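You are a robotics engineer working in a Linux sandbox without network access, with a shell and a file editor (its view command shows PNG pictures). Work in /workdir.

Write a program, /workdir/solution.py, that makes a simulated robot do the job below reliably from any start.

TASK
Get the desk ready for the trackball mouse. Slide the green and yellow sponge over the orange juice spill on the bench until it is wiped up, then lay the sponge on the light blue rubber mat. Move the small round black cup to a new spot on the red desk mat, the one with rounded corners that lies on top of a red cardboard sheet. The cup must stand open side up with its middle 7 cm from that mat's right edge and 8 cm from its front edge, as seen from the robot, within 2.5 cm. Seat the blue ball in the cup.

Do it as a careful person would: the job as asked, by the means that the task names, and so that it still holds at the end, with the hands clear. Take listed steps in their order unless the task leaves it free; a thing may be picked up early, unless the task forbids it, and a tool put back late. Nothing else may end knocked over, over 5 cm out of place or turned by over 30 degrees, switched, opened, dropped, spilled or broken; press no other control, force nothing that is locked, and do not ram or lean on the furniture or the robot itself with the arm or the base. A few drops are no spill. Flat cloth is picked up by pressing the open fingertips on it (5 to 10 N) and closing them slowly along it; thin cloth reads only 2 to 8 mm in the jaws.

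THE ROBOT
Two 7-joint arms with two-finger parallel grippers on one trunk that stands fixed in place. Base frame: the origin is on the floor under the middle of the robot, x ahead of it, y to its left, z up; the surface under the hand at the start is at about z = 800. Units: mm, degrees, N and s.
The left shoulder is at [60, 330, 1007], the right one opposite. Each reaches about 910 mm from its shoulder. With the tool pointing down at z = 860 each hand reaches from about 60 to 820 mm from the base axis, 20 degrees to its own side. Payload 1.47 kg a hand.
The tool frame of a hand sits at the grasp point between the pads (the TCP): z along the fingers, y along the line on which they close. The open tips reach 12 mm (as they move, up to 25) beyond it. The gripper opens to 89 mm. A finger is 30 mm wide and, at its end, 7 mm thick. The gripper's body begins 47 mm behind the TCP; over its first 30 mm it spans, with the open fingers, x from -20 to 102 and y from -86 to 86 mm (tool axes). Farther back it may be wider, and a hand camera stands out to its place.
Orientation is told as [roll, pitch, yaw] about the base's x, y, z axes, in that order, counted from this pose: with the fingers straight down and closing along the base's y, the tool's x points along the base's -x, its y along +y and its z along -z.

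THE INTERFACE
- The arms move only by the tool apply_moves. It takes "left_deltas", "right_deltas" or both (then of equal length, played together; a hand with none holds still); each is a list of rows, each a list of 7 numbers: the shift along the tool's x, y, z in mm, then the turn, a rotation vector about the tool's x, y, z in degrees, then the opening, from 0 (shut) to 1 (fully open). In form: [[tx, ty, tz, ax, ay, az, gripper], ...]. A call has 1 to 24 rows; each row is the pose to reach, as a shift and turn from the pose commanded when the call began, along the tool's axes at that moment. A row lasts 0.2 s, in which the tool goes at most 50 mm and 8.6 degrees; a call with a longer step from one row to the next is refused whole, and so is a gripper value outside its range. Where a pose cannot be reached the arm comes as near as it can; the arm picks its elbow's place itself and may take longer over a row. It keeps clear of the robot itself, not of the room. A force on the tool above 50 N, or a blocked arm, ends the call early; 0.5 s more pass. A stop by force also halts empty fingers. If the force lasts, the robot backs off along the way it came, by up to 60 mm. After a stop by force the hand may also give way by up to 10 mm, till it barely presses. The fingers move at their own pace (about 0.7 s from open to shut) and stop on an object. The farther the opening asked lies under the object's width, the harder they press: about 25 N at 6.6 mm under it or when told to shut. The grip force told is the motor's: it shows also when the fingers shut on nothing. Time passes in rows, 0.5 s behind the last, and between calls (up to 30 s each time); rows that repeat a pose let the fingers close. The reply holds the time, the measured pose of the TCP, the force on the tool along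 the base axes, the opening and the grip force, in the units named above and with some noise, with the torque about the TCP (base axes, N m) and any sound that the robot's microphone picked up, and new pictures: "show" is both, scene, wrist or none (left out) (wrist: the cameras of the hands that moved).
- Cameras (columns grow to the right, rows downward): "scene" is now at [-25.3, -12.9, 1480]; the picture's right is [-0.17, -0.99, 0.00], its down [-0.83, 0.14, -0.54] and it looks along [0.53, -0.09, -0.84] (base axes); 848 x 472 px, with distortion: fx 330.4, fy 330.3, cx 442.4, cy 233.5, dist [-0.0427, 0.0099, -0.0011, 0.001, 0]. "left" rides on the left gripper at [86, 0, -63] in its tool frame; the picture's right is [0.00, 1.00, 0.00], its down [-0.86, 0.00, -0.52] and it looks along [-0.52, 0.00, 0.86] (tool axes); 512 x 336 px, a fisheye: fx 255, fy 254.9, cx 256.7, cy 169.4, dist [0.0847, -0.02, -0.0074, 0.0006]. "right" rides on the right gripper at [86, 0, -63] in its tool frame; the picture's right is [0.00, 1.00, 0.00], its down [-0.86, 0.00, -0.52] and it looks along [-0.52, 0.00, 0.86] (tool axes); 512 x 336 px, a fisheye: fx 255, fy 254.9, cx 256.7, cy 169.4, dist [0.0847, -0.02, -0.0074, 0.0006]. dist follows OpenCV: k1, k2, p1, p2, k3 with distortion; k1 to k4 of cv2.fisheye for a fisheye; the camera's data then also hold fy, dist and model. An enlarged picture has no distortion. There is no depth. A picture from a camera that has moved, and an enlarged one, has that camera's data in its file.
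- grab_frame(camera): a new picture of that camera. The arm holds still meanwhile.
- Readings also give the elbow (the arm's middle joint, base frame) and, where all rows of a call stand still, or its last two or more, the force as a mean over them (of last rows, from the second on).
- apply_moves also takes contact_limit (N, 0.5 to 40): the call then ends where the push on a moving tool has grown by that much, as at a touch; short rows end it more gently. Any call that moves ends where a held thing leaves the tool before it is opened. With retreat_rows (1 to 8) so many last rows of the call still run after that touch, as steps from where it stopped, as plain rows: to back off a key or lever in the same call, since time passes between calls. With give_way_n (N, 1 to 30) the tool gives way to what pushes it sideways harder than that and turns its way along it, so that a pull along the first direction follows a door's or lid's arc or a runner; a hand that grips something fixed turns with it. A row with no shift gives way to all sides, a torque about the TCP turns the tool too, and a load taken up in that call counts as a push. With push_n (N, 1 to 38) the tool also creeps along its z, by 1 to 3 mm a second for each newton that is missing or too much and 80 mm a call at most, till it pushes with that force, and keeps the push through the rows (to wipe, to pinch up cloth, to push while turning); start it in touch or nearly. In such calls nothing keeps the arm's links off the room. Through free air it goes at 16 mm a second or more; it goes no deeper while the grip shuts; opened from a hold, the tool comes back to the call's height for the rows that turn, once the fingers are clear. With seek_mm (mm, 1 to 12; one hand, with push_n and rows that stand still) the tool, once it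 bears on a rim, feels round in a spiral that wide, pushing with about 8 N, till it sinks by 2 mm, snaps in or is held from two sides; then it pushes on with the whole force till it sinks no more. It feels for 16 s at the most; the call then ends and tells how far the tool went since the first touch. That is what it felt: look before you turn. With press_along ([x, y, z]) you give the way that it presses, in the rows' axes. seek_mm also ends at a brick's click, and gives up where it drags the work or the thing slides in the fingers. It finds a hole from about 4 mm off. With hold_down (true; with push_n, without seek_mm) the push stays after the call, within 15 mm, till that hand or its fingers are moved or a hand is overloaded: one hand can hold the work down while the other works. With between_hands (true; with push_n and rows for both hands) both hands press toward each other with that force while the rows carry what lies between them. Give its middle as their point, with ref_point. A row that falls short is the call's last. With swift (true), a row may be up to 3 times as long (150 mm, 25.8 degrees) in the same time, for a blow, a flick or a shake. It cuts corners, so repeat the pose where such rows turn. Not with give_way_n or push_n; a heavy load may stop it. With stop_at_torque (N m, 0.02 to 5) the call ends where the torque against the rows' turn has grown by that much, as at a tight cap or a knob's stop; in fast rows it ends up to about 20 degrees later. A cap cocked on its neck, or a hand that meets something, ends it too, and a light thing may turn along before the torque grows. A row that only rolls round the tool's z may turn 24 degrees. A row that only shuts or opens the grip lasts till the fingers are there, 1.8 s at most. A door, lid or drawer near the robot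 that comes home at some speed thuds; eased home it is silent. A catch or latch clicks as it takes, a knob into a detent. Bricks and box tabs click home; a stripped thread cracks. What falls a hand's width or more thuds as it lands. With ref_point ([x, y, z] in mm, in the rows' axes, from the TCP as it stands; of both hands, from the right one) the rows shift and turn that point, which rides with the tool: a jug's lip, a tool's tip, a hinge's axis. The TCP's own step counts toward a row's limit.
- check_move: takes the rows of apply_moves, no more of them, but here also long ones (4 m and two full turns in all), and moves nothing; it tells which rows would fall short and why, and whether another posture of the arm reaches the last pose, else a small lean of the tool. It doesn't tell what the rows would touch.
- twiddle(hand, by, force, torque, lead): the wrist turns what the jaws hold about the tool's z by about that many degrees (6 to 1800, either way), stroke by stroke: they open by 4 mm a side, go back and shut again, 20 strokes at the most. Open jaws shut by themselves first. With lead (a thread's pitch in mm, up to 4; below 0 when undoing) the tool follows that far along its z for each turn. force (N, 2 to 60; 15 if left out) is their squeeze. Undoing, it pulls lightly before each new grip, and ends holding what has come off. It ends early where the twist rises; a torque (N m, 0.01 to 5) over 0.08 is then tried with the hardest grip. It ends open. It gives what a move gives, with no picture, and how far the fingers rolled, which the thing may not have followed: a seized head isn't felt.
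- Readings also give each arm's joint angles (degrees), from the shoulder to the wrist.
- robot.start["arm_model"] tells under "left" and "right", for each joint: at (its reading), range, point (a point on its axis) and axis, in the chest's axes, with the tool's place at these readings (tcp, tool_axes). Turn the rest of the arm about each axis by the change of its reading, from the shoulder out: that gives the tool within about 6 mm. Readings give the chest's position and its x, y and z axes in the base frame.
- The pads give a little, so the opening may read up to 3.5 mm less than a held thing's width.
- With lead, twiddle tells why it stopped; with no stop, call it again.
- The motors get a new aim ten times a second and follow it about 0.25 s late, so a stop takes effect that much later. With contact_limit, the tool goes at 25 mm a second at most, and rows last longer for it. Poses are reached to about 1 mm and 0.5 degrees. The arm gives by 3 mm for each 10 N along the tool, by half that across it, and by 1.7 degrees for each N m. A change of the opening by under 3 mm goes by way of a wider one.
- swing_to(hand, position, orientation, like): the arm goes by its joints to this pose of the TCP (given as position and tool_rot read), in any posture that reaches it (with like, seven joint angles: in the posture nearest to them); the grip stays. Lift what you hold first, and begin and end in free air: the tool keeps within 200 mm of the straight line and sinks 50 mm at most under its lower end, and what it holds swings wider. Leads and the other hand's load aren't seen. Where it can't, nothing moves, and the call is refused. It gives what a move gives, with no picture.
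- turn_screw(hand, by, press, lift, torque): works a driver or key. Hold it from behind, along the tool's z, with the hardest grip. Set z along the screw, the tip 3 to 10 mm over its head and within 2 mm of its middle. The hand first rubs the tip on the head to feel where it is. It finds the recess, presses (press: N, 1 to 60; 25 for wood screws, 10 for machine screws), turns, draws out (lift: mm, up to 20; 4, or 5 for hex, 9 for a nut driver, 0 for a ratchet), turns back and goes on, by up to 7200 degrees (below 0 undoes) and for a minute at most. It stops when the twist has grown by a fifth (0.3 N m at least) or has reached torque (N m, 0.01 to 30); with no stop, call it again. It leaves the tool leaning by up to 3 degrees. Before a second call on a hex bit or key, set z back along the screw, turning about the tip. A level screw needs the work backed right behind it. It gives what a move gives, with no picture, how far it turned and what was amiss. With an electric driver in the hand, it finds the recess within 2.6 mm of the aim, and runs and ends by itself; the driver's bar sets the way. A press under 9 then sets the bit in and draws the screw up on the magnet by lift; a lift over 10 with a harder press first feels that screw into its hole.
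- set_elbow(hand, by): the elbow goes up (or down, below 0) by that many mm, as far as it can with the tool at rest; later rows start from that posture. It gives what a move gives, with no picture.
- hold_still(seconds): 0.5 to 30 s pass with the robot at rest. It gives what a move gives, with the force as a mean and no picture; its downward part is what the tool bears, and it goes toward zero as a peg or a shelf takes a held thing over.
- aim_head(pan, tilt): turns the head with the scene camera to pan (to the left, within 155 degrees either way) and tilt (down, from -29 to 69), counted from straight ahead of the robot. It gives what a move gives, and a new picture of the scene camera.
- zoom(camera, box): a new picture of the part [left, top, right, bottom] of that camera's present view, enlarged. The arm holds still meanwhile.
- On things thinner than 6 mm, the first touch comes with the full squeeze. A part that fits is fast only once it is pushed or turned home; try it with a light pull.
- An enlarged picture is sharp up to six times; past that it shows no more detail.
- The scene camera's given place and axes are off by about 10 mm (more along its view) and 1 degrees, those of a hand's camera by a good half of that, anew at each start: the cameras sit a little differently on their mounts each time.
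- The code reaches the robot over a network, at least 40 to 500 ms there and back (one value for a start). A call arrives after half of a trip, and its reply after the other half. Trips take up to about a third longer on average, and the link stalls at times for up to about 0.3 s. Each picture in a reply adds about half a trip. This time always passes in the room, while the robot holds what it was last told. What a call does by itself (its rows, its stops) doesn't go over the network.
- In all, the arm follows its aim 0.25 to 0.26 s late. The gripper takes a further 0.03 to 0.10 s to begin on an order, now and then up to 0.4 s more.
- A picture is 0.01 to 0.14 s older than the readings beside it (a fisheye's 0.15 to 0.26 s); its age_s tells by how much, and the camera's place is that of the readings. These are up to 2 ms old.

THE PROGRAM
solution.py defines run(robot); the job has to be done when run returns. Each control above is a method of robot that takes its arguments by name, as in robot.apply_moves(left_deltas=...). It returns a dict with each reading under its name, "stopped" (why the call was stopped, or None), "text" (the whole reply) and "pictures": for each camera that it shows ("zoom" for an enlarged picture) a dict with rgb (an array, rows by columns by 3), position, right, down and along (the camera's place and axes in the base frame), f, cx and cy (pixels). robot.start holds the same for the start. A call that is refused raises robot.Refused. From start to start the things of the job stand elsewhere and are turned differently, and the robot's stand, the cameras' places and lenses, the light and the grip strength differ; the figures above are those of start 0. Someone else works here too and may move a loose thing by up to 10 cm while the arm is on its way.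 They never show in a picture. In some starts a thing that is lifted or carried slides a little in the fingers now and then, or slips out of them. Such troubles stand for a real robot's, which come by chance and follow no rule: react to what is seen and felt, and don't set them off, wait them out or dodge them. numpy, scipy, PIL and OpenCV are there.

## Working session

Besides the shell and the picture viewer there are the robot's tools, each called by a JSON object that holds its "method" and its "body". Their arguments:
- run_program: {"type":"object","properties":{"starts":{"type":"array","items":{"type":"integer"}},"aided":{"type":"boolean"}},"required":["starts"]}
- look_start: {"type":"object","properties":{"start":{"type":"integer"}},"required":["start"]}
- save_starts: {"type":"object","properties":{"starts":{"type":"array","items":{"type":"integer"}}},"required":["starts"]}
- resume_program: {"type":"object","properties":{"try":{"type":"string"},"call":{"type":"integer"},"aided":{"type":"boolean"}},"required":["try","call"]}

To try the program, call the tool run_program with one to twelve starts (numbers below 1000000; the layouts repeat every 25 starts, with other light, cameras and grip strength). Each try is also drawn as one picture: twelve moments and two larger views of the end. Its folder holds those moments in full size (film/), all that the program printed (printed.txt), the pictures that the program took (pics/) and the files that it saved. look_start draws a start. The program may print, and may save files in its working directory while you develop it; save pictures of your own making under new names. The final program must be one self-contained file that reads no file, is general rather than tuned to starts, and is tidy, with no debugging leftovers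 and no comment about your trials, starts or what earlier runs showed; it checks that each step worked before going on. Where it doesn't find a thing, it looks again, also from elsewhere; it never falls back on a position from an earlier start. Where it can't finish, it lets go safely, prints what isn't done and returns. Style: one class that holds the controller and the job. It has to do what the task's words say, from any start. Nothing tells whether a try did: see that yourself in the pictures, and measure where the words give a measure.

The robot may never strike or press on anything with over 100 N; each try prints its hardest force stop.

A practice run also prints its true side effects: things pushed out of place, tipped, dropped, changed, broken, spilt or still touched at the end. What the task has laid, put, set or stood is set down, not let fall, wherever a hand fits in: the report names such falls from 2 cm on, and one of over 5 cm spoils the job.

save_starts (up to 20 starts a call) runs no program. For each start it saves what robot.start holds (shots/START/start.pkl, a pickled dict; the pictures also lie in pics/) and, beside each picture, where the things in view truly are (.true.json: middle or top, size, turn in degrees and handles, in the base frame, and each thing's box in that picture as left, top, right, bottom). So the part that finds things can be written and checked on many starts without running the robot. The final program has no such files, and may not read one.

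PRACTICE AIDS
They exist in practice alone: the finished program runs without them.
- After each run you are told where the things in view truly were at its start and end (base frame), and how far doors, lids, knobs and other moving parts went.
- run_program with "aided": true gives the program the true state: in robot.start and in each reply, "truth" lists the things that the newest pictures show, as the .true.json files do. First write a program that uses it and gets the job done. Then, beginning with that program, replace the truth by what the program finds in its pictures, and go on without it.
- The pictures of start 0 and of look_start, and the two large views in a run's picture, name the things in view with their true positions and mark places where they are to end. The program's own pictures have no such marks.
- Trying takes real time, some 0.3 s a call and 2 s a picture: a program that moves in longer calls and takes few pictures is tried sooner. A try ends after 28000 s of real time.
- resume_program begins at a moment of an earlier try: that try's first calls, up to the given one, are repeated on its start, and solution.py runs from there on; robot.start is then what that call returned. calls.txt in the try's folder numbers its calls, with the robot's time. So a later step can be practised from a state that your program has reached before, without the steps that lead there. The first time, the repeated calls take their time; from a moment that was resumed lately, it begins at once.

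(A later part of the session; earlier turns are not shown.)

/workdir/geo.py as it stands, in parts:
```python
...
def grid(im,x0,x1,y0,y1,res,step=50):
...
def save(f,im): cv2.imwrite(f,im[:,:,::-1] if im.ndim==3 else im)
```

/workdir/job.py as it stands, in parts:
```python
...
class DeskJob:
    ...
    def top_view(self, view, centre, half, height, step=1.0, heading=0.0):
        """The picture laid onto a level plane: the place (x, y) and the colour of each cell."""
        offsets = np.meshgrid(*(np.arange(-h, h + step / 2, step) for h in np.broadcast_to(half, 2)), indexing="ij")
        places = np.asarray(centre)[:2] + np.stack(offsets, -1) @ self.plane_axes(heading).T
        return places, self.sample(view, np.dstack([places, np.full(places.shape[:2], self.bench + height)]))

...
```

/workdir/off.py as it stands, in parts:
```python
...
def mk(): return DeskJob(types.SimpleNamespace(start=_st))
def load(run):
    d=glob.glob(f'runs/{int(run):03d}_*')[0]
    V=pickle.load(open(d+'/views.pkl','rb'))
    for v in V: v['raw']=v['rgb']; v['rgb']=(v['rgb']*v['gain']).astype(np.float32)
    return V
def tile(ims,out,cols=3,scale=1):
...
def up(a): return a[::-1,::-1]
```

```bash
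cd /workdir && sed -n 381,800p job.py
```

```text
        self.state = self.robot.aim_head(pan=0, tilt=50)
        references, heights = [], []
        for hand, side in SIDE.items():
            for centre in ((390, side * 190), (400, side * 60), (400, side * 300)):
                result = self.calibrate_hand(hand, np.array(centre))
                if result is not None:
                    break
            else:
                raise RuntimeError(f"the {hand} camera could not be calibrated")
            references.append((result[0], centre))
            heights.append(result[1])
            self.park(hand)
        self.heights = heights
        scene = self.picture("scene", np.array([390, 0]), (150, 400))
        self.balance("scene", scene, (390, 0))
        places = np.concatenate([self.matches((view, scene), centre, 60) for view, centre in references])
        if len(places) < 20:
            raise RuntimeError("the head camera could not be calibrated")
        self.mount_error["scene"], _ = self.robust_fit(lambda error: np.r_[
            (self.replaced(scene, places[:, 1], error, self.bench) - places[:, 0]).ravel(),
            error / [10, 10, 10, 1, 1, 1]], 6)

    # -------------------------------------------------------- finding things

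    def find_sponge(self, view):
        """The centre and lengthwise heading of the green top that has a yellow side under it."""
        centre, half, step = self.field(view)
        places, rgb = self.top_view(view, centre, half, SPONGE_HEIGHT - 2, step)
        yellow = self.coloured(rgb, "yellow")
        green = self.morph(self.coloured(rgb, "green"), cv2.MORPH_OPEN, 4 / step)
        for blob in self.blobs(green, 3000 / step ** 2):
            middle, length, width, heading = self.rectangle(places[blob])
            fringe = self.morph(blob, cv2.MORPH_DILATE, 14 / step) & ~ndimage.binary_fill_holes(blob)
            if (abs(length - SPONGE_LENGTH) < 14 and abs(width - SPONGE_WIDTH) < 14
                    and blob.sum() * step ** 2 > 0.8 * length * width and (yellow & fringe).sum() * step ** 2 > 60):
                return middle, heading
        return None

    @staticmethod
    def field(view):
        """The centre, half size and cell size of the part of the bench that a view shows well."""
        if view.get("model") == "fisheye":
            along = view["axes"][:, 2]
            return (view["origin"] + along * (BENCH_Z - view["origin"][2]) / along[2])[:2], 260, 1.0
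        return WORK_CENTRE, WORK_HALF, 2.0

    def find_spill(self, view):
        """The places covered by the largest orange puddle that has bare bench around it."""
        centre, half, step = self.field(view)
        places, rgb = self.top_view(view, centre, half, 0, step)
        grey = rgb.min(-1) > 0.75 * rgb.max(-1)
        for blob in self.blobs(self.morph(self.coloured(rgb, "orange"), cv2.MORPH_CLOSE, 4 / step), 2000 / step ** 2):
            border = self.morph(blob, cv2.MORPH_DILATE, 16 / step) & ~self.morph(blob, cv2.MORPH_DILATE, 6 / step)
            if grey[border].mean() > 0.7:
                return places[blob]
        return None

    def wet_places(self):
        """Where juice, or a film of it, is still to be seen in and around the spill."""
        centre = self.spill.mean(0)
        half = np.abs(self.spill - centre).max() + 60
        places, rgb = self.top_view(self.picture("scene", centre, (half, half)), centre, half, 0)
        others = self.coloured(rgb, "red") | self.coloured(rgb, "blue") | self.coloured(rgb, "green")
        bare = ~self.morph(self.morph(others, cv2.MORPH_OPEN, 2), cv2.MORPH_DILATE, 14) & (rgb.min(-1) > 0)
        smooth = cv2.GaussianBlur(rgb, (0, 0), 4)
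        tint = (smooth[..., 0] - smooth[..., 1]) / (smooth.mean(-1) + 1)
        self.tint = tint - np.median(tint[bare])
        film = self.morph(tint - np.median(tint[bare]) > 0.022, cv2.MORPH_OPEN, 5)
        drops = self.morph(self.coloured(rgb, "orange"), cv2.MORPH_OPEN, 2)
        return places[(film | drops) & bare & (norm(places - centre, axis=-1) < half)]

    def find_ball(self, view, height=BALL_RADIUS):
        """The centre of the blue ball, taken to be at about this height."""
        centre, half, step = self.field(view)
        places, rgb = self.top_view(view, centre, half, height, step)
        blue = ndimage.binary_fill_holes(self.morph(self.coloured(rgb, "blue"), cv2.MORPH_CLOSE, 4 / step))
        for blob in self.blobs(blue, 400 / step ** 2):
            point = np.r_[places[blob].mean(0), self.bench + height]
            outline = self.ball_outline(view, point) if blob.sum() * step ** 2 < 2600 else None
            if outline is not None:
                ray, sine = outline
                distance = (point[2] - view["origin"][2]) / ray[2]
                if 0.8 < sine * distance / BALL_RADIUS < 1.3:
                    return view["origin"] + distance * ray
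        return None

    def ball_outline(self, view, guess):
        """The direction of a round blue outline near a point and the sine of its angular radius."""
        distance = norm(guess - view["origin"])
        ray = (guess - view["origin"]) / distance
        across = np.cross(ray, view["axes"][:, 1])
        across = np.array([across, np.cross(ray, across)]) / norm(across)
        step = 0.25
        offsets = np.stack(np.meshgrid(*[np.arange(-34, 34, step)] * 2, indexing="ij"), -1)
        blue = self.coloured(self.sample(view, guess + offsets @ across), "blue")
        blobs = self.blobs(self.morph(self.morph(blue, cv2.MORPH_OPEN, 3), cv2.MORPH_CLOSE, 10), 200 / step ** 2)
        if not blobs:
            return None
        solid = ndimage.binary_fill_holes(blobs[0])
        edge = offsets[solid & ~ndimage.binary_erosion(solid)]
        centre, radius = cv2.minEnclosingCircle(edge.astype(np.float32))
        circle = least_squares(lambda c: norm(edge - c[:2], axis=1) - c[2], [*centre, radius - 0.3],
                               loss="cauchy", f_scale=0.4)
        if np.mean(np.abs(circle.fun) < 0.6 + distance / view["f"] / 2) < 0.5:
            return None
        ray = guess + circle.x[:2] @ across - view["origin"]
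        return ray / norm(ray), circle.x[2] / np.hypot(circle.x[2], norm(ray))

    def find_blue_mat(self, view):
        """The light blue mat's rectangle."""
        centre, half, step = self.field(view)
        places, rgb = self.top_view(view, centre, half, BLUE_MAT_HEIGHT, step)
        for blob in self.blobs(self.morph(self.coloured(rgb, "light blue"), cv2.MORPH_OPEN, 6 / step), 25000 / step ** 2):
            return self.rectangle(places[blob])
        return None

    def free_spot(self, mat):
        """The centre and heading for the sponge that leave it most room on the blue mat."""
        centre, length, width, heading = mat
        half = np.hypot(length, width) / 2
        view = self.picture("scene", centre, (half, half))
        best, bearing = None, self.bearing("left", centre)
        for turn in range(0, 180, 15):
            along = (heading + turn - bearing + 90) % 180 - 90 + bearing
            places, rgb = self.top_view(view, centre, half + 10, BLUE_MAT_HEIGHT, 2, along)
            free = self.morph(self.coloured(rgb, "light blue"), cv2.MORPH_CLOSE, 1)
            room = ndimage.minimum_filter(2 * ndimage.distance_transform_edt(free),
                                          (int(SPONGE_LENGTH / 2), int(SPONGE_WIDTH / 2)))
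            cell = np.unravel_index(room.argmax(), room.shape)
            score = room[cell] - abs(along - bearing) / 30
            if best is None or score > best[0]:
                best = score, room[cell], places[cell], along
        self.room = best[1]
        return best[2:] if best[1] > 0 else None

    def find_red_mat(self, view):
        """The front right corner of the desk mat and the heading of its right edge.

        The right edge is where the red ends; the front edge is the dark seam across the red
        where the mat lies on the cardboard.
        """
        centre, half, _ = self.field(view)
        places, rgb = self.top_view(view, centre, half, RED_MAT_HEIGHT)
        red = self.morph(self.coloured(rgb, "red"), cv2.MORPH_OPEN, 2)
        blobs = self.blobs(self.morph(red, cv2.MORPH_CLOSE, 4), 15000)
        if not blobs:
            return None
        rows = np.flatnonzero(blobs[0].any(1))
        columns = blobs[0][rows].argmax(1)
        in_view = (columns > 4) & (rgb[rows, np.maximum(columns - 4, 0)].max(-1) > 0)
        rim = places[rows, columns][in_view]
        rim = rim[int(0.45 * len(rim)):int(0.9 * len(rim))]
        if len(rim) < 50:
            return None
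        dx, dy, *point = cv2.fitLine(rim.astype(np.float32), cv2.DIST_L1, 0, 0.01, 0.01).ravel()
        heading = np.degrees(np.arctan(dy / dx))
        axes = self.plane_axes(heading)
        if np.median(np.abs((rim - point) @ axes[:, 1])) > 1.5:
            return None
        places, rgb = self.top_view(view, point + axes @ [-150, 250], (250, 250), RED_MAT_HEIGHT, heading=heading)
        red, value = self.coloured(rgb, "red"), cv2.blur(rgb[..., 0], (3, 1))
        beside = np.minimum(np.roll(value, 7, 0), np.roll(value, -7, 0))
        amid_red = np.all([np.roll(red, shift, 0) for shift in (-12, -7, 0, 7, 12)], axis=0)
        darkness = np.clip(1 - value / (beside + 1) - 0.05, 0, 0.2) * 5
        seam = ndimage.gaussian_filter1d((darkness * amid_red).sum(1), 1.5)
        row = seam.argmax()
        rival = seam[np.abs(np.arange(len(seam)) - row) > 10].max()
        self.seam = seam[row], rival
        if seam[row] < max(15, 1.5 * rival):
            return None
        return places[row, 0], heading

    def find_cup(self, view, near=None):
        """The centre of a black round thing of the cup's size that is dark inside or holds the ball."""
        centre, half = (self.field(view)[0], 240) if near is None else (near, 50)
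        places, rgb = self.top_view(view, centre, half, RED_MAT_HEIGHT + CUP_HEIGHT)
        ball = ndimage.binary_fill_holes(self.morph(self.coloured(rgb, "blue"), cv2.MORPH_CLOSE, 4))
        dark = ((rgb.max(-1) < 50) & (rgb.max(-1) > 0) | ball).astype(np.float32)
        inside = cv2.filter2D(dark, -1, self.disc(17) / self.disc(17).sum())
        around = cv2.filter2D(dark, -1, self.disc(32) / self.disc(32).sum())
        promise = np.where(inside > 0.85, inside - around, 0)
        peaks = np.argwhere((promise > 0.12) & (promise == ndimage.maximum_filter(promise, 21)))
        fits = [self.fit_cup(view, places[i, j]) for i, j in sorted(peaks, key=lambda cell: -promise[tuple(cell)])[:8]]
        self.fits = sorted(fits, key=lambda fit: -fit[0])[:3]
        score, centre = max(fits, key=lambda fit: fit[0], default=(0, None))
        return centre if score > 0.55 else None

    def fit_cup(self, view, centre):
        """Fit the cup's outline near a place: how clearly it shows (0 to 1), and the centre."""
        angles = np.linspace(0, 2 * np.pi, 72, endpoint=False)
        outward = np.column_stack([np.cos(angles), np.sin(angles), 0 * angles])
        for reach, step, gap in ((14, 2.0, 2.5), (2.5, 0.5, 1.2)):
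            shifts = np.array(list(itertools.product(np.arange(-reach, reach + 0.1, step), repeat=2)))
            centres = np.c_[centre + shifts, np.full(len(shifts), self.bench + RED_MAT_HEIGHT)]
            foot_shows = outward[:, :2] @ (view["origin"][:2] - centre) > CUP_RADIUS
            outline = centres[:, None] + CUP_RADIUS * outward + np.outer(~foot_shows, [0, 0, CUP_HEIGHT])
            inner, outer = (self.sample(view, outline + side * gap * outward).max(-1) + 8 for side in (-1, 1))
            scores = (np.clip(np.log(outer / inner), 0, 0.6) / 0.6 * (inner < 90)).mean(1)
            centre = centres[scores.argmax(), :2]
        return scores.max(), centre

    # ------------------------------------------------------------ the sponge

    def pick_sponge(self):
        """Take the sponge across its width and lift it."""
        seen = self.search("left", self.find_sponge, "sponge")
        self.grip("left", FULL_OPENING)
        for attempt in range(4):
            centre, bearing = seen[0], self.bearing("left", seen[0])
            near = self.pose("left")[3] if attempt else bearing
            heading = (seen[1] - near + 90) % 180 - 90 + near
            hover = np.r_[centre, self.bench + 85, heading, 0]
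            if not (self.move_exactly("left", hover) if attempt else self.travel("left", hover)):
                return False
            seen = self.find_sponge(self.picture("left"))
            if seen is None:
                return False
            if norm(seen[0] - centre) < 5 and abs((seen[1] - heading + 90) % 180 - 90) < 5:
                break
        else:
            return False
        if not self.feel("left", np.r_[seen[0], self.bench + 30, heading, 0]):
            return False
        self.grip("left", SPONGE_GRIP)
        self.move("left", self.at_height("left", self.bench + 70), speed=CARRY_SPEED)
        if not self.holding("left"):
            self.release("left")
        return self.holding("left")

    def carry_sponge(self, *stops):
        """Carry the sponge by way of stops (x, y, heading); False if it was lost."""
        height = self.bench + 70
        path = [np.r_[x, y, height, heading, 0] for x, y, heading in stops]
        return self.move("left", self.at_height("left", height), *path, speed=1.5 * CARRY_SPEED) and self.holding("left")

    def plan_strokes(self, wet, ball):
        """A heading and a zigzag that sweep the wet places with most to spare and keep off the ball."""
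        sponge = np.array([SPONGE_LENGTH / 2, SPONGE_GRIP / 2])
        keep_off = np.array([SPONGE_LENGTH / 2, SPONGE_GRIP / 2 + 18]) + BALL_RADIUS + 10
        plans = []
        for turn in range(-90, 91, 15):
            heading = self.bearing("left", wet.mean(0)) + turn
            axes = self.plane_axes(heading)
            low, high = (wet @ axes).min(0), (wet @ axes).max(0)
            middle, half = (low + high) / 2, np.maximum((high - low) / 2 + [-22, 12], [8, 35])
            for axis in (0, 1):
                first, last = middle - half, middle + half
                if ball is not None:
                    obstacle = ball[:2] @ axes
                    if np.all(np.abs(obstacle - middle) < half + keep_off):
                        if obstacle[axis] > middle[axis]:
                            last[axis] = obstacle[axis] - keep_off[axis]
                            first[axis] = min(first[axis], last[axis] - half[axis])
                        else:
                            first[axis] = obstacle[axis] + keep_off[axis]
                            last[axis] = max(last[axis], first[axis] + half[axis])
                spare = min(*(low - first + sponge), *(last + sponge - high))
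                plans.append((min(spare, 22) - abs(turn) / 30, heading, first, last))
        _, heading, first, last = max(plans, key=lambda plan: plan[0])
        lanes = np.linspace(first[0], last[0], int(np.ceil((last[0] - first[0]) / 35)) + 1)
        zigzag = [(lane, end) for i, lane in enumerate(lanes) for end in (first[1], last[1])[::1 - 2 * (i % 2)]]
        return heading, np.array(zigzag + zigzag[-2::-1]) @ self.plane_axes(heading).T

    def wipe_spill(self):
        """True if the bench is clean; else wipe it once."""
        if self.spill is None:
            self.spill = self.search("left", self.find_spill, "spill")
        aside = self.spill.mean(0) + [20, 250]
        if not self.holding("left"):
            self.park("left")
            if not len(self.wet_places()):
                return True
            if not self.pick_sponge():
                return False
        if not self.carry_sponge((*aside, self.bearing("left", aside))):
            return False
        wet = self.wet_places()
        if not len(wet):
            return True
        heading, zigzag = self.plan_strokes(wet, self.find_ball(self.picture("scene")))
        if not self.carry_sponge((*zigzag[0], heading)):
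            return False
        self.move("left", self.at_height("left", self.bench + 50), speed=CARRY_SPEED)
        self.feel("left", self.at_height("left", self.bench + 26))
        height = self.pose("left")[2]
        self.move("left", *(np.r_[point, height, heading, 0] for point in zigzag), speed=WIPE_SPEED, push_n=WIPE_FORCE)
        return False

    def lay_sponge(self):
        """True if the sponge lies on the blue mat; else lay it there."""
        if not self.holding("left"):
            centre, heading = self.search("left", self.find_sponge, "sponge")
            middle, length, width, mat_heading = self.search("left", self.find_blue_mat, "blue mat")
            corners = np.array(list(itertools.product((-0.5, 0.5), repeat=2))) * [SPONGE_LENGTH, SPONGE_WIDTH]
            corners = (centre + corners @ self.plane_axes(heading).T - middle) @ self.plane_axes(mat_heading)
            if np.all(np.abs(corners) < [length / 2, width / 2]):
                return True
            if not self.pick_sponge():
                return False
        aside = self.spill.mean(0) + [0, 60]
        if not self.carry_sponge((*aside, self.bearing("left", aside))):
            return False
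        mat = self.find_blue_mat(self.picture("scene"))
        spot = None if mat is None else self.free_spot(mat)
        if spot is None:
            raise RuntimeError("there is no free place to be seen on the blue mat")
        centre, heading = spot
        if not self.carry_sponge((aside[0] + 50, centre[1] - 50, heading), (*centre, heading)):
            return False
        self.move("left", self.at_height("left", self.bench + 55), speed=CARRY_SPEED)
        self.put_down("left")
        return False

    # ------------------------------------------------------ the cup and ball

    def cup_goal(self):
        """Where the cup belongs, measured from the desk mat's edges with the hand's camera."""
        if self.red_mat is None:
            corner, heading = self.search("right", self.find_red_mat, "red desk mat")
            for offset in ((60, 90), (40, 160), (100, 30)):
                closer = self.find_red_mat(self.look_at("right", corner + offset, 280))
                if closer is not None and norm(closer[0] - corner) < 20:
                    corner, heading = closer
                    break
            self.red_mat = corner, heading
        corner, heading = self.red_mat
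        return corner + self.plane_axes(heading) @ [CUP_FROM_FRONT, CUP_FROM_RIGHT]

    def locate_cup(self):
        """Search the desk mat for the cup; its centre, and a picture of it from straight above."""
        corner, heading = self.red_mat
        stations = [corner + self.plane_axes(heading) @ offset
                    for offset in ((90, 200), (90, 50), (90, 380), (260, 130), (260, 340), (-90, 130), (-90, 340))]
        for station in ([] if self.cup is None else [self.cup]) + stations:
            view = self.look_at("right", station, 240)
            guess = self.find_cup(view)
            if guess is not None and norm(guess - station) > 25:
                view = self.look_at("right", guess, 240)
                guess = self.find_cup(view, guess)
            if guess is not None:
                self.cup = guess
                return guess, view
        raise RuntimeError("the cup is not to be seen")

    def roomy_heading(self, view, centre, radius, ground):
        """The heading at which the fingers have most room beside a round thing."""
        bearing, costs = self.bearing("right", centre), {}
        for turn in range(-90, 91, 6):
            _, rgb = self.top_view(view, centre, (19, radius + 45), ground, heading=bearing + turn)
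            grey = (rgb.min(-1) > 0.72 * rgb.max(-1)) & (np.abs(rgb.mean(-1) - 100) < 60)
            taken = ~(self.coloured(rgb, "red") | (grey if ground == 0 else False))
            gap = np.abs(np.arange(taken.shape[1]) - radius - 45) - radius
            weight = np.interp(gap, [4, 5, 14, 22, 45], [0, 1, 1, 0.1, 0.03])
            costs[bearing + turn] = (taken * weight * (1 + 2 * (rgb.max(-1) < 60))).sum() + 0.7 * abs(turn)
        self.costs = costs
        return min(costs, key=costs.get)

    def pick_cup(self, centre, view, goal):
        """Take the cup from outside, with the fingertips just over the mat."""
        foot = self.bench + RED_MAT_HEIGHT
        heading = self.roomy_heading(view, centre, CUP_RADIUS, RED_MAT_HEIGHT)
        wide, narrow = 2 * CUP_RADIUS + 12, 2 * CUP_RADIUS + 6
        lean = self.easy_lean("right", lambda lean: [
            self.tip_pose(np.r_[place, foot + 40], heading, lean, wide) for place in (centre, goal)])
        self.grip("right", wide)
        hover = self.tip_pose(np.r_[centre, foot + CUP_HEIGHT + 16], heading, lean, wide)
        if not (self.travel("right", hover) and self.move_exactly("right", hover)):
            return False
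        seen = self.find_cup(self.picture("right"), centre)
        if seen is None or norm(seen - centre) > 4:
            return False
        if not self.feel("right", self.tip_pose(np.r_[centre, foot + 13], heading, lean, wide)):
            return False
        self.grip("right", narrow)
        self.feel("right", self.tip_pose(np.r_[centre, foot + 3.5 + 15 * abs(np.sin(np.radians(lean)))], heading, lean, narrow))
        self.grip("right", 2 * CUP_RADIUS - 9)
        if not (self.holding("right") and abs(self.state["right_grip_width"] - 2 * CUP_RADIUS + 1) < 4):
            self.release("right")
            return False
        return True

    def move_cup(self):
        """True if the cup stands in its place; else move it there."""
        goal = self.cup_goal()
        centre, view = self.locate_cup()
        if norm(centre - goal) < CUP_TOLERANCE:
            return True
        if not self.pick_cup(centre, view, goal):
            return False
        grasp = self.pose("right")
        lifted = grasp + [0, 0, 22, 0, 0]
        above = lifted + [*(goal - centre), 0, 0, 0]
        if self.move("right", lifted, speed=CARRY_SPEED / 2) and self.move("right", above, speed=CARRY_SPEED):
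            self.cup = goal
        self.put_down("right")
        return False

    def ball_is_seated(self, view, cup):
        ball = self.find_ball(view, RED_MAT_HEIGHT + CUP_HEIGHT - 1)
        return ball is not None and norm(ball[:2] - cup) < 6

    def pick_ball(self):
        """Take the ball a little under its middle; its centre, or None."""
        centre = self.search("right", self.find_ball, "ball")
        opening = 2 * BALL_RADIUS + 24
        self.grip("right", opening)
        view = self.look_at("right", centre, 220)
        centre = self.find_ball(view)
        if centre is None:
            return None
        heading = self.roomy_heading(view, centre[:2], BALL_RADIUS, 0)
        for attempt in range(4):
            lean = self.easy_lean("right", lambda lean: [self.tip_pose(centre, heading, lean, 2 * BALL_RADIUS)])
            along = self.tool_axes(heading, lean)[:, 2]
            grasp = self.tip_pose(centre + (10 - 15 * abs(along[:2]).max()) * along, heading, lean, 2 * BALL_RADIUS)
            hover = grasp + [0, 0, 42, 0, 0]
            if not ((attempt or self.travel("right", hover)) and self.move_exactly("right", hover)):
                return None
            seen = self.find_ball(self.picture("right"))
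            if seen is None:
```

```bash
cd /workdir && cat devwrap.py off.py geo.py mont.py; ls; ls runs runs/006_start0; cat runs/006_start0/printed.txt; nproc
```

```text
# ---- development wrapper
import pickle as _pk, time as _tm
def _fmt(v):
    if isinstance(v, dict): return 'view' if 'rgb' in v else '{..}'
    if isinstance(v, np.ndarray): return np.array2string(v, precision=1, suppress_small=True, separator=',', max_line_width=400).replace(' ', '').replace('\n', '') if v.size < 14 else f'arr{v.shape}'
    if isinstance(v, (tuple, list)): return '(' + ','.join(_fmt(x) for x in v) + ')'
    if isinstance(v, (float, np.floating)): return f'{v:.2f}'
    if callable(v): return 'fn'
    return str(v)
_views = []
def _wrap(name, extra=()):
    f = getattr(DeskJob, name)
    def g(self, *a, **k):
        r = f(self, *a, **k)
        s = ' '.join(f'{e}={_fmt(getattr(self, e, None))}' for e in extra)
        if name in ('move', 'grip'):
            h = a[0]; st = self.state
            if name == 'move' and r and not k.get('push_n') and not k.get('contact_limit'): return r
            print(f"   {st['time_s']:.0f} {name} {h} {_fmt(a[-1])} -> {r} at {_fmt(self.pose(h))} F{st[h+'_wrist_force']} w{st[h+'_grip_width']} g{st[h+'_grasp_force']} {(st['stopped'] or '')[:110]}")
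        elif name == 'picture':
            _views.append({**r, 'rgb': np.clip(r['rgb'] / self.gain[a[0]], 0, 255).round().astype(np.uint8), 'gain': self.gain[a[0]], 'cam': a[0], 't': self.state['time_s'], 'state': {k: v for k, v in self.state.items() if k not in ('pictures', 'text', 'arm_model')}})
        else:
            print(f"{self.state['time_s']:.0f} v{len(_views)-1} {name} -> {_fmt(r)} {s}")
        return r
    setattr(DeskJob, name, g)
for _n, _e in dict(move=(), grip=(), picture=(), find_sponge=(), find_spill=(), wet_places=(), find_ball=(), find_blue_mat=(), free_spot=('room',), find_red_mat=('seam',), find_cup=('fits',), pick_sponge=(), plan_strokes=(), wipe_spill=(), lay_sponge=(), roomy_heading=(), pick_cup=(), move_cup=(), pick_ball=(), seat_ball=('offset',), calibrate=('heights',)).items():
    if hasattr(DeskJob, _n): _wrap(_n, _e)
def run(robot):
    j = DeskJob(robot)
    try: j.run()
    finally:
        print({k: _fmt(v) for k, v in j.mount_error.items()}, 'cpu', round(_tm.process_time()))
        _pk.dump(_views, open('views.pkl', 'wb'))
import pickle,json,types,time,glob,re,numpy as np,cv2
from job import *
np.set_printoptions(precision=1,suppress=True,linewidth=200)
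_st=pickle.load(open('shots/0/start.pkl','rb'))
def mk(): return DeskJob(types.SimpleNamespace(start=_st))
def load(run):
    d=glob.glob(f'runs/{int(run):03d}_*')[0]
    V=pickle.load(open(d+'/views.pkl','rb'))
    for v in V: v['raw']=v['rgb']; v['rgb']=(v['rgb']*v['gain']).astype(np.float32)
    return V
def tile(ims,out,cols=3,scale=1):
    ims=[np.clip(i if i.ndim==3 else np.repeat(i[...,None]*(255 if i.dtype==bool else 1),3,-1),0,255).astype(np.uint8) for i in ims]
    if scale!=1: ims=[cv2.resize(i,None,fx=scale,fy=scale,interpolation=cv2.INTER_CUBIC if scale>1 else cv2.INTER_AREA) for i in ims]
    w=max(i.shape[1] for i in ims); rows=[]
    for k in range(0,len(ims),cols):
        r=ims[k:k+cols]; h=max(i.shape[0] for i in r); R=np.zeros((h+2,(w+2)*cols,3),np.uint8)
        for n,i in enumerate(r): R[:i.shape[0],n*(w+2):n*(w+2)+i.shape[1]]=i
        rows.append(R)
    cv2.imwrite(out,np.vstack(rows)[:,:,::-1])
def up(a): return a[::-1,::-1]
import numpy as np, cv2, pickle, json
def project(p, P):
    P=np.asarray(P,float); d=P-np.asarray(p['position'])
    x=d@np.asarray(p['right']); y=d@np.asarray(p['down']); z=d@np.asarray(p['along'])
    zz=np.maximum(z,1e-6); a=x/zz; b=y/zz
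    m=p.get('model'); k=p.get('dist')
    if m=='fisheye':
        r=np.hypot(x,y)+1e-9; t=np.arctan2(r,z); td=t*(1+k[0]*t**2+k[1]*t**4+k[2]*t**6+k[3]*t**8)
        a=x/r*td; b=y/r*td
    elif m=='radial':
        r2=a*a+b*b; g=1+k[0]*r2+k[1]*r2**2+k[4]*r2**3
        a,b=a*g+2*k[2]*a*b+k[3]*(r2+2*a*a), b*g+k[2]*(r2+2*b*b)+2*k[3]*a*b
    return np.stack([p['cx']+p['f']*a, p['cy']+p.get('fy',p['f'])*b],-1)
def ortho(p,x0,x1,y0,y1,z,res=0.5):
    xs=np.arange(x1,x0,-res); ys=np.arange(y1,y0,-res)
    Xg,Yg=np.meshgrid(xs,ys,indexing='ij')
    uv=project(p,np.stack([Xg,Yg,np.full_like(Xg,z)],-1)).astype(np.float32)
    return cv2.remap(p['rgb'],uv[...,0],uv[...,1],cv2.INTER_LINEAR)
def grid(im,x0,x1,y0,y1,res,step=50):
    im=im.copy()
    for x in range(int(np.ceil(x0/step)*step),int(x1),step):
        r=int((x1-x)/res); cv2.line(im,(0,r),(12,r),(255,255,0),1); cv2.putText(im,str(x),(14,r+4),0,0.4,(255,255,0),1)
        for y in range(int(np.ceil(y0/step)*step),int(y1),step):
            cv2.circle(im,(int((y1-y)/res),r),1,(0,255,255),-1)
    for y in range(int(np.ceil(y0/step)*step),int(y1),step):
        c=int((y1-y)/res); cv2.putText(im,str(y),(c-14,12),0,0.4,(255,255,0),1)
    return im
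def save(f,im): cv2.imwrite(f,im[:,:,::-1] if im.ndim==3 else im)
import sys
from PIL import Image
def mont(files,out,cols=3,scale=1.0):
    ims=[Image.open(f).convert('RGB') for f in files]
    ims=[i.resize((int(i.width*scale),int(i.height*scale)),Image.LANCZOS) for i in ims]
    w=max(i.width for i in ims); rows=[ims[k:k+cols] for k in range(0,len(ims),cols)]
    H=sum(max(i.height for i in r) for r in rows)
    W=Image.new('RGB',(w*cols,H)); y=0
    for r in rows:
        for k,i in enumerate(r): W.paste(i,(k*w,y))
        y+=max(i.height for i in r)
    W.save(out)
if __name__=='__main__':
    mont(sys.argv[4:],sys.argv[1],int(sys.argv[2]),float(sys.argv[3]))
caltest.py
caltest2.py
cols.py
devwrap.py
geo.py
job.py
kin.py
lib0.py
mont.py
off.py
pics
runs
shots
solution.py
start0
t_start.py
tmp
runs:
003_start0
004_start0
005_start0
006_start0

runs/006_start0:
calls.txt
film
film.png
pics
printed.txt
solution.py
views.pkl
41 v8 calibrate -> None heights=(799.36,798.68)
41 v9 find_spill -> arr(1522, 2) 
41 v10 wet_places -> arr(7763, 2) 
41 v11 find_sponge -> ([429.9,78.5],174.81) 
   46 grip left 89.00 -> None at [250.,559.9,1049.9,49.8,-0.1] F[0.0, 0.3, 0.5] w89.0 g0.0 
50 v12 find_sponge -> ([429.5,79.2],175.43) 
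   56 move left [429.5,79.2,830.,-5.2,0.] -> True at [428.,79.9,829.6,-5.2,-0.3] F[-0.3, -0.2, 0.8] w89.0 g0.0 
   58 grip left 44.00 -> None at [428.6,79.4,831.4,-5.1,-0.1] F[-0.8, -0.8, 3.5] w46.0 g8.1 
59 v12 pick_sponge -> True 
61 v13 wet_places -> arr(7770, 2) 
61 v14 find_ball -> [272.9,-186.7,817.] 
61 v14 plan_strokes -> (-132.18,arr(11, 2)) 
   70 move left [322.9,-62.8,826.,-132.6,-0.2] -> False at [323.4,-62.5,833.6,-132.6,-0.1] F[-0.6, 0.5, 2.7] w45.9 g8.1 stopped in row 9 (left hand): the force on the tool changed by as much as was asked; the commanded pose now li
   93 move left [323.3,-62.5,833.6,-132.2,0.] -> True at [323.3,-62.4,828.2,-132.3,-0.2] F[3.2, -2.3, 5.6] w45.8 g8.9 
93 v14 wipe_spill -> False 
97 v15 wet_places -> [] 
97 v15 wipe_spill -> True 
101 v16 find_blue_mat -> ([556.,353.],310.00,140.00,90.00) 
101 v17 free_spot -> ([526.1,424.9],90.00) room=8.00
   113 move left [525.8,423.3,820.,90.2,-0.2] -> False at [526.,424.5,836.1,90.2,-0.1] F[-0.5, -0.9, 0.7] w45.6 g7.6 stopped in row 10 (left hand): the force on the tool changed by as much as was asked; the commanded pose now l
   115 grip left 75.60 -> None at [525.9,424.6,836.4,90.2,-0.1] F[-0.4, -0.7, 0.0] w75.8 g0.0 
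117 v17 lay_sponge -> False 
120 v18 find_sponge -> None 
124 v19 find_sponge -> None 
127 v20 find_sponge -> None 
131 v21 find_sponge -> None 
134 v22 find_sponge -> None 
138 v23 find_sponge -> ([522.9,424.3],90.00) 
140 v24 find_blue_mat -> ([592.,354.],312.00,208.00,90.00) 
140 v24 lay_sponge -> True 
140 v25 find_red_mat -> ([613.4,-437.],-0.00) seam=(64.95,14.15)
145 v26 find_red_mat -> None seam=(16.88,16.40)
146 v27 find_red_mat -> None seam=(20.46,16.93)
148 v28 find_red_mat -> ([512.3,-444.4],0.00) seam=(16.27,6.47)
151 v29 find_cup -> [692.5,-185.2] fits=((0.57,[692.5,-185.2]),(0.44,[624.5,-97.2]),(0.40,[585.,-314.2]))
153 v30 find_cup -> [693.5,-185.7] fits=((0.85,[693.5,-185.7]),(0.36,[743.5,-189.7]))
153 v30 roomy_heading -> 24.83 
   155 grip right 56.00 -> None at [669.3,-191.7,944.9,12.9,23.8] F[-0.4, 0.5, -0.1] w55.9 g0.0 
157 v31 find_cup -> [692.,-186.7] fits=((0.57,[692.,-186.7]),(0.30,[655.5,-200.2]),(0.22,[662.5,-167.2]))
   160 move right [693.5,-185.7,839.9,24.8,0.] -> True at [694.9,-185.5,839.6,24.9,0.2] F[0.1, 0.4, -0.5] w55.9 g0.1 
   162 grip right 50.00 -> None at [694.8,-185.4,839.9,24.4,0.2] F[0.1, 0.6, -0.4] w50.2 g0.1 
   163 move right [693.5,-185.7,831.2,24.8,0.] -> True at [694.4,-185.6,830.,24.8,-0.1] F[0.0, -0.3, -0.5] w50.2 g0.0 
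   165 grip right 35.00 -> None at [694.4,-185.6,830.2,24.8,0.] F[1.1, 0.1, -0.5] w43.7 g24.7 
165 v31 pick_cup -> True 
   172 move right [695.,-365.2,820.,24.9,-0.2] -> False at [696.2,-365.9,830.4,24.8,-0.2] F[-0.9, -0.3, 0.0] w43.7 g24.5 stopped in row 10 (right hand): the force on the tool changed by as much as was asked; the commanded pose now 
   174 grip right 55.70 -> None at [696.2,-365.9,830.4,24.8,-0.2] F[0.9, 1.0, -0.3] w55.7 g0.0 
176 v31 move_cup -> False 
178 v32 find_cup -> [695.7,-365.9] fits=((0.93,[695.7,-365.9]),(0.93,[695.7,-365.9]),(0.36,[545.7,-451.4]))
178 v32 move_cup -> True 
180 v33 find_cup -> [695.2,-366.2] fits=((0.93,[695.2,-366.2]),(0.93,[695.2,-366.2]),(0.93,[695.2,-366.2]))
180 v33 find_ball -> None 
183 v34 find_ball -> [273.,-186.7,817.] 
   185 grip right 58.00 -> None at [249.8,-559.8,1050.,-50.1,-0.2] F[-0.2, 0.0, -0.1] w58.0 g0.0 
188 v35 find_ball -> [272.4,-186.5,817.] 
188 v35 roomy_heading -> 34.04 
192 v36 find_ball -> [273.1,-186.1,817.] 
   195 move right [272.4,-186.5,831.8,34.,0.] -> True at [273.,-185.8,832.2,34.,0.] F[-0.4, 0.3, 0.3] w58.0 g0.1 
   197 grip right 25.00 -> None at [273.,-185.8,832.2,34.,0.] F[-0.8, 0.2, -0.2] w33.6 g24.8 
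197 v36 pick_ball -> [272.4,-186.5,817.] 
209 v38 find_cup -> [695.2,-366.7] fits=((0.84,[695.2,-366.7]),(0.84,[695.2,-366.7]),(0.84,[695.2,-366.7]))
   214 move right [688.7,-365.,853.3,-3.3,0.] -> True at [688.8,-366.5,853.7,-3.3,0.2] F[1.1, -0.7, -0.3] w33.6 g24.3 
   216 grip right 45.60 -> None at [688.6,-366.2,853.5,-3.3,0.2] F[0.4, 0.2, 0.4] w45.3 g0.1 
218 v40 seat_ball -> False offset=([1.7,1.9,15.2],14.92,[6.6,0.8,11.2],[695.2,-366.7])
220 v41 find_cup -> [690.9,-366.5] fits=((0.92,[690.9,-366.5]),(0.51,[627.4,-232.5]),(0.36,[547.4,-196.5]))
220 v41 find_ball -> [691.,-366.4,826.] 
220 v41 seat_ball -> True offset=([1.7,1.9,15.2],14.92,[6.6,0.8,11.2],[695.2,-366.7])
220 v42 wet_places -> [] 
220 v42 wipe_spill -> True 
220 v43 find_sponge -> None 
225 v44 find_sponge -> None 
228 v45 find_sponge -> None 
232 v46 find_sponge -> None 
236 v47 find_sponge -> None 
238 v48 find_sponge -> ([523.4,424.9],90.00) 
242 v49 find_blue_mat -> ([592.,354.],312.00,208.00,90.00) 
242 v49 lay_sponge -> True 
243 v50 find_cup -> [691.2,-366.2] fits=((0.95,[691.2,-366.2]),(0.39,[624.7,-233.2]),(0.35,[548.7,-436.2]))
243 v50 move_cup -> True 
245 v51 find_cup -> [691.1,-366.2] fits=((0.97,[691.1,-366.2]),(0.49,[627.1,-233.2]),(0.35,[550.6,-436.7]))
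245 v51 find_ball -> [690.9,-366.6,826.] 
245 v51 seat_ball -> True offset=([1.7,1.9,15.2],14.92,[6.6,0.8,11.2],[695.2,-366.7])
All done.
{'scene': '[10.,-6.1,-0.3,-0.6,-0.5,-0.]', 'left': '[-5.1,-7.5,6.7,-0.5,0.6,-0.3]', 'right': '[0.5,-0.6,1.7,0.4,-0.4,-0.]'} cpu 5
2
```

```bash
cd /workdir && sed -n 800,892p job.py; cat shots/0/pics/*scene.true.json | head -c 5000; ls shots/0 shots/0/pics
```

```text
            if seen is None:
                return None
            if norm(seen - centre) < 3:
                break
            centre = seen
        else:
            return None
        if not self.feel("right", grasp):
            return None
        self.grip("right", 2 * BALL_RADIUS - 9)
        if not self.holding("right"):
            self.release("right")
            return None
        return centre

    def seat_ball(self):
        """True if the ball sits in the cup; else seat it."""
        cup, view = self.locate_cup()
        if self.ball_is_seated(view, cup):
            return True
        home = self.pick_ball()
        if home is None:
            return False
        view = self.picture("right")
        outline = self.ball_outline(view, home)
        if outline is None:
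            self.release("right")
            return False
        distance = (home[2] - view["origin"][2]) / outline[0][2]
        radius = distance * outline[1]
        grasp, axes = self.pose("right"), self.measured_axes("right")
        offset = (view["origin"] + distance * outline[0] - grasp[:3]) @ axes
        self.offset = [offset, radius]
        rim = self.bench + RED_MAT_HEIGHT + CUP_HEIGHT

        def holding_at(point, heading, lean):
            return np.r_[point - self.tool_axes(heading, lean) @ offset, heading, lean]

        heading, height = self.bearing("right", cup), rim + BALL_RADIUS + 8
        lean = self.easy_lean("right", lambda lean: [holding_at(np.r_[cup, height], heading, lean)])
        front = np.r_[min(home[0], cup[0] - 220), cup[1], height]
        if not (self.move("right", holding_at(np.r_[home[:2], height], *grasp[3:]), speed=CARRY_SPEED / 2)
                and self.move("right", holding_at(front, heading, grasp[4]),
                              holding_at(np.r_[cup - [60, 0], height], heading, lean), speed=CARRY_SPEED)):
            self.put_down("right")
            return False
        view = self.picture("right")
        seen = self.find_cup(view, cup)
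        outline = self.ball_outline(view, self.pose("right")[:3] + self.measured_axes("right") @ offset)
        if outline is not None:
            offset = (view["origin"] + radius / outline[1] * outline[0] - self.pose("right")[:3]) @ self.measured_axes("right")
        self.offset += [offset, seen]
        self.move_exactly("right", holding_at(np.r_[cup, height], heading, lean), speed=CARRY_SPEED)
        self.picture("right")
        seat = holding_at(np.r_[cup, rim], heading, lean)
        seat[2] = rim + TIP_REACH[1][0] + 1.5
        self.feel("right", seat)
        self.picture("right")
        self.release("right")
        return False

    # --------------------------------------------------------------- the job

    def run(self):
        """Do the steps in their order, then go over them again until all of them hold."""
        steps = {"wiping up the spill": self.wipe_spill, "laying the sponge on the blue mat": self.lay_sponge,
                 "moving the cup": self.move_cup, "seating the ball": self.seat_ball}
        to_do = list(steps)
        try:
            self.calibrate()
            for _ in range(4):
                to_do, untouched = list(steps), True
                for name, step in steps.items():
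                    for _ in range(TRIES):
                        if step():
                            break
                        untouched = False
                    else:
                        raise RuntimeError(f"{name} failed {TRIES} times")
                    to_do.remove(name)
                if untouched:
                    break
            print("All done.")
        except (RuntimeError, self.robot.Refused) as reason:
            print(f"Not done: {', '.join(to_do)} ({reason}).")
        for hand in SIDE:
            if self.holding(hand):
                self.put_down(hand)
            self.park(hand)


def run(robot):
    DeskJob(robot).run()
{"time_s": 0.0, "things": [{"name": "sponge", "centre": [429.0, 78.0, 816.0], "corners": [[476.0, 104.0, 803.0], [387.0, 112.0, 803.0], [382.0, 52.0, 803.0], [471.0, 44.0, 817.0]], "top_z": 832.0, "box": [357, 210, 387, 250]}, {"name": "silicone mat", "centre": [590.0, 350.0, 801.0], "size": [300.0, 200.0, 3.0], "yaw": -89.0, "tilt": 0, "foot_top_z": [800.0, 803.0], "box": [202, 166, 325, 237]}, {"name": "trackball cup", "centre": [694.0, -186.0, 816.0], "size": [44.0, 44.0, 22.0], "yaw": -90.0, "tilt": 0, "foot_top_z": [805.0, 827.0], "box": [451, 133, 467, 145]}, {"name": "red desk mat", "top": [825.0, -200.0, 805.0], "size": [470.0, 400.0], "yaw": -90.0}, {"name": "trackball", "centre": [272.0, -186.0, 817.0], "size": [34.0, 34.0, 34.0], "yaw": -116.0, "tilt": 0, "foot_top_z": [800.0, 834.0], "box": [489, 265, 504, 280]}, {"name": "wrapped base plate", "centre": [590.0, -348.0, 809.0], "size": [131.0, 127.0, 11.0], "yaw": -90.0, "tilt": 3, "foot_top_z": [801.0, 818.0], "box": [499, 145, 548, 183]}, {"name": "wrapped right keyboard case", "centre": [588.0, -196.0, 828.0], "size": [120.0, 134.0, 48.0], "yaw":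 -90.0, "tilt": 2, "foot_top_z": [801.0, 855.0], "box": [449, 142, 494, 189]}, {"name": "cross screwdriver", "centre": [600.0, -510.0, 815.0], "size": [204.0, 34.0, 31.0], "yaw": -2.0, "tilt": 0, "foot_top_z": [800.0, 831.0], "handles": [[544.0, -508.0, 815.0]], "box": [564, 130, 593, 178]}, {"name": "cable", "centre": [679.0, -305.0, 805.0], "moves": "turns", "axis": [-0.07, -1.0, 0.0], "pivot": [693.0, -306.0, 805.0], "now": 0.0, "shut_open": [-55.0, 55.0], "box": [497, 140, 503, 147]}, {"name": "test key a", "centre": [576.0, -568.0, 844.0], "handles": [[576.0, -568.0, 848.0]], "moves": "slides", "axis": [0.0, 0.0, -1.0], "now": -0.0, "shut_open": [0.0, 4.0], "box": [599, 146, 608, 152]}, {"name": "key tester switch", "centre": [550.0, -562.0, 821.0], "handles": [[546.0, -562.0, 820.0]], "moves": "turns", "axis": [0.0, 1.0, 0.0], "pivot": [551.0, -562.0, 821.0], "now": -12.0, "shut_open": [-12.0, 12.0], "box": [597, 158, 607, 165]}, {"name": "cable", "centre": [708.0, -307.0, 805.0], "moves": "turns", "axis": [-0.11, -0.99, 0.0], "pivot": [722.0, -309.0, 805.0], "now": 0.0, "shut_open": [-55.0, 55.0], "box": [496, 133, 501, 140]}, {"name": "controller board", "centre": [705.0, -274.0, 813.0], "size": [18.0, 34.0, 5.0], "yaw": -97.0, "tilt": 1, "foot_top_z": [810.0, 815.0], "box": [484, 132, 492, 141]}, {"name": "controller box", "centre": [703.0, -261.0, 810.0], "size": [69.0, 57.0, 9.0], "yaw": -96.0, "tilt": 1, "foot_top_z": [805.0, 815.0], "box": [471, 130, 496, 144]}, {"name": "test key s", "centre": [576.0, -596.0, 844.0], "handles": [[576.0, -596.0, 848.0]], "moves": "slides", "axis": [0.0, 0.0, -1.0], "now": -0.0, "shut_open": [0.0, 4.0], "box": [608, 144, 617, 151]}, {"name": "controller board", "centre": [709.0, -248.0, 813.0], "size": [18.0, 34.0, 5.0], "yaw":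 -99.0, "tilt": 1, "foot_top_z": [810.0, 815.0], "box": [476, 132, 482, 141]}]}shots/0:
pics
start.pkl

shots/0/pics:
000_left.json
000_left.png
000_left.true.json
000_right.json
000_right.png
000_right.true.json
000_scene.json
000_scene.png
000_scene.true.json
```

View /workdir/runs/006_start0/film.png

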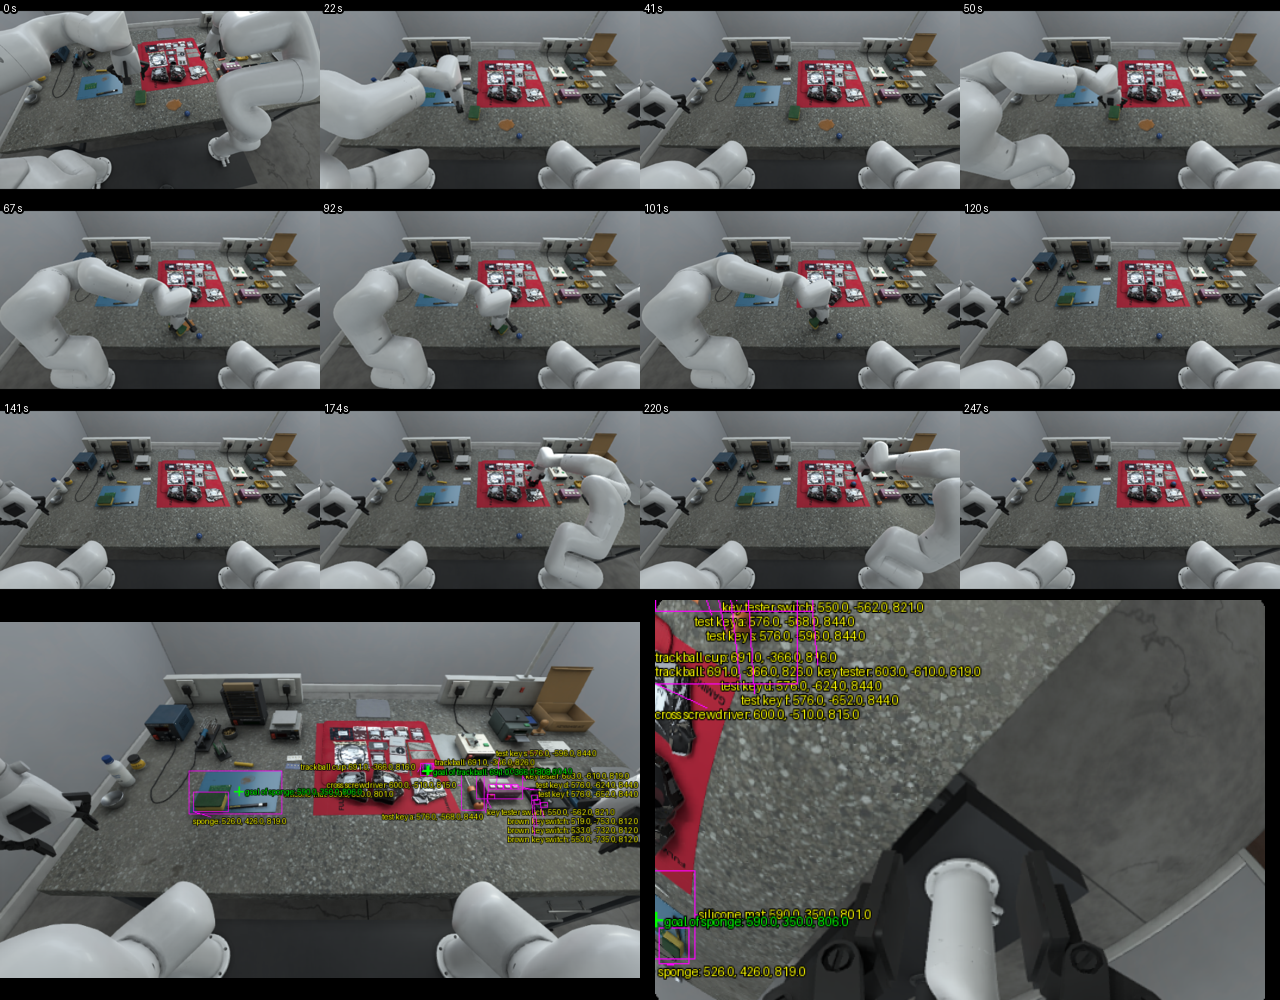

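```bash
cd /workdir && cat > tmp/a.py <<'E'
import sys; sys.path.insert(0,'/workdir')
from off import *
import geo
V=load(6); j=mk()
ims=[]
for k in (25,26,27,28):
    v=V[k]
    pl,rgb=j.top_view(v,(680,-330),(200,200),5,0.7)
    print(k,v['origin'],v['axes'][:,2])
    ims.append(up(rgb)*1.4)
tile(ims,'tmp/a.png',2)
E
python3 tmp/a.py
```

```text
25 [ -10.9  -10.  1494.5] [ 0.6  0.  -0.8]
26 [ 708.3 -349.6 1073.7] [-0.1  0.  -1. ]
27 [ 687.2 -274.3 1077.6] [-0.1 -0.  -1. ]
28 [ 746.  -412.3 1075.3] [-0.1  0.  -1. ]
```

View /workdir/tmp/a.png

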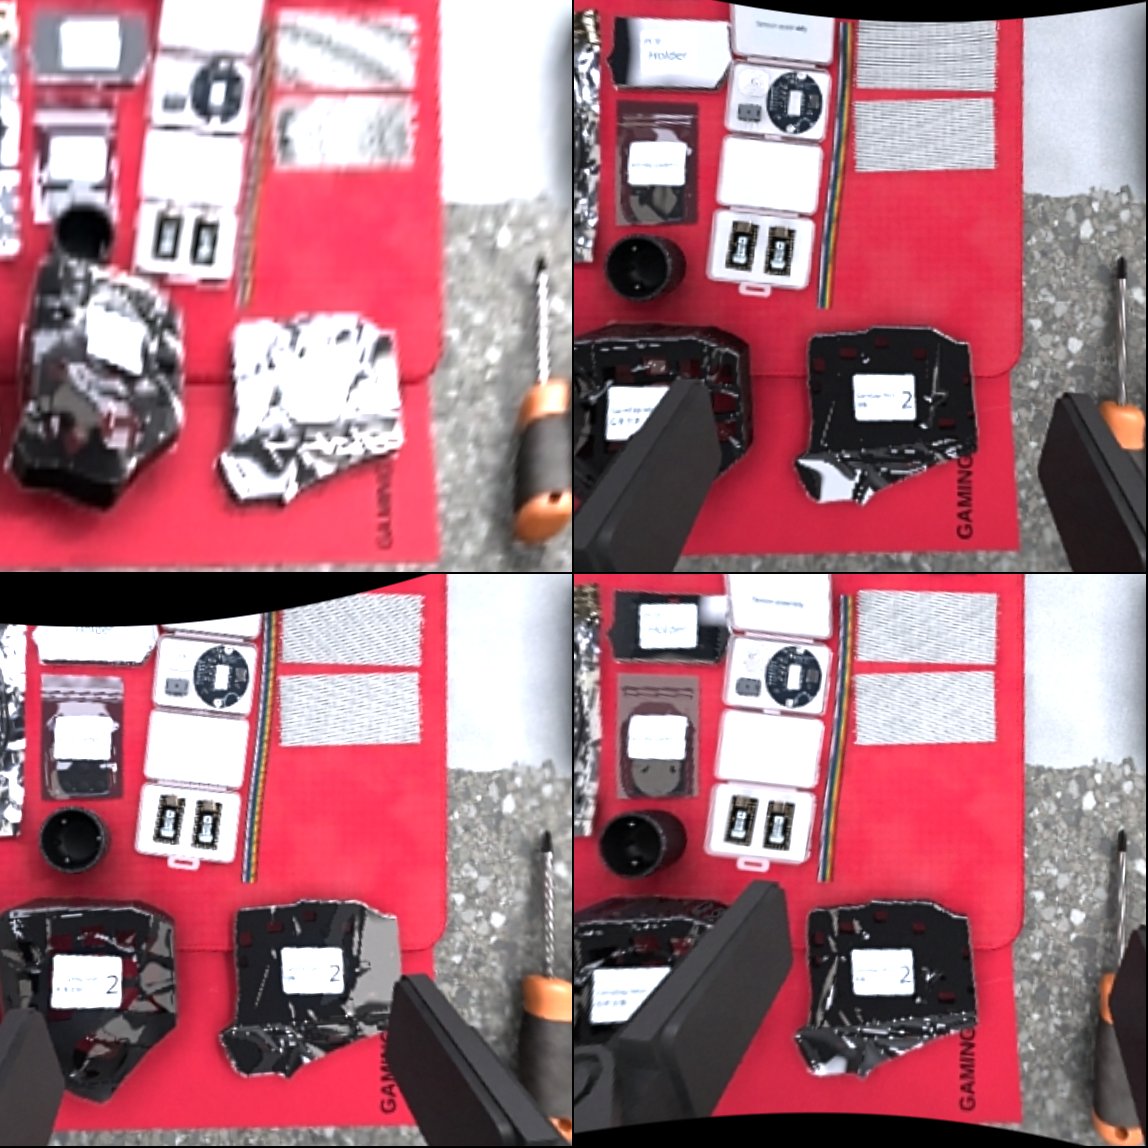

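```bash
cd /workdir && cat > tmp/a.py <<'E'
import sys; sys.path.insert(0,'/workdir')
from off import *
import geo
V=load(6); j=mk()
v=V[9]
pl,rgb=j.top_view(v,(550,50),(400,800),0,1.4)
im=np.ascontiguousarray(np.clip(up(rgb)*1.3,0,255).astype(np.uint8))
im=geo.grid(im,150,950,-750,850,1.4,100)
geo.save('tmp/a.png',im)
tile([V[k]['raw']*1.5 for k in (36,37,38,39,40,41)],'tmp/b.png',3)
E
python3 tmp/a.py
```

```text
(no output)
```

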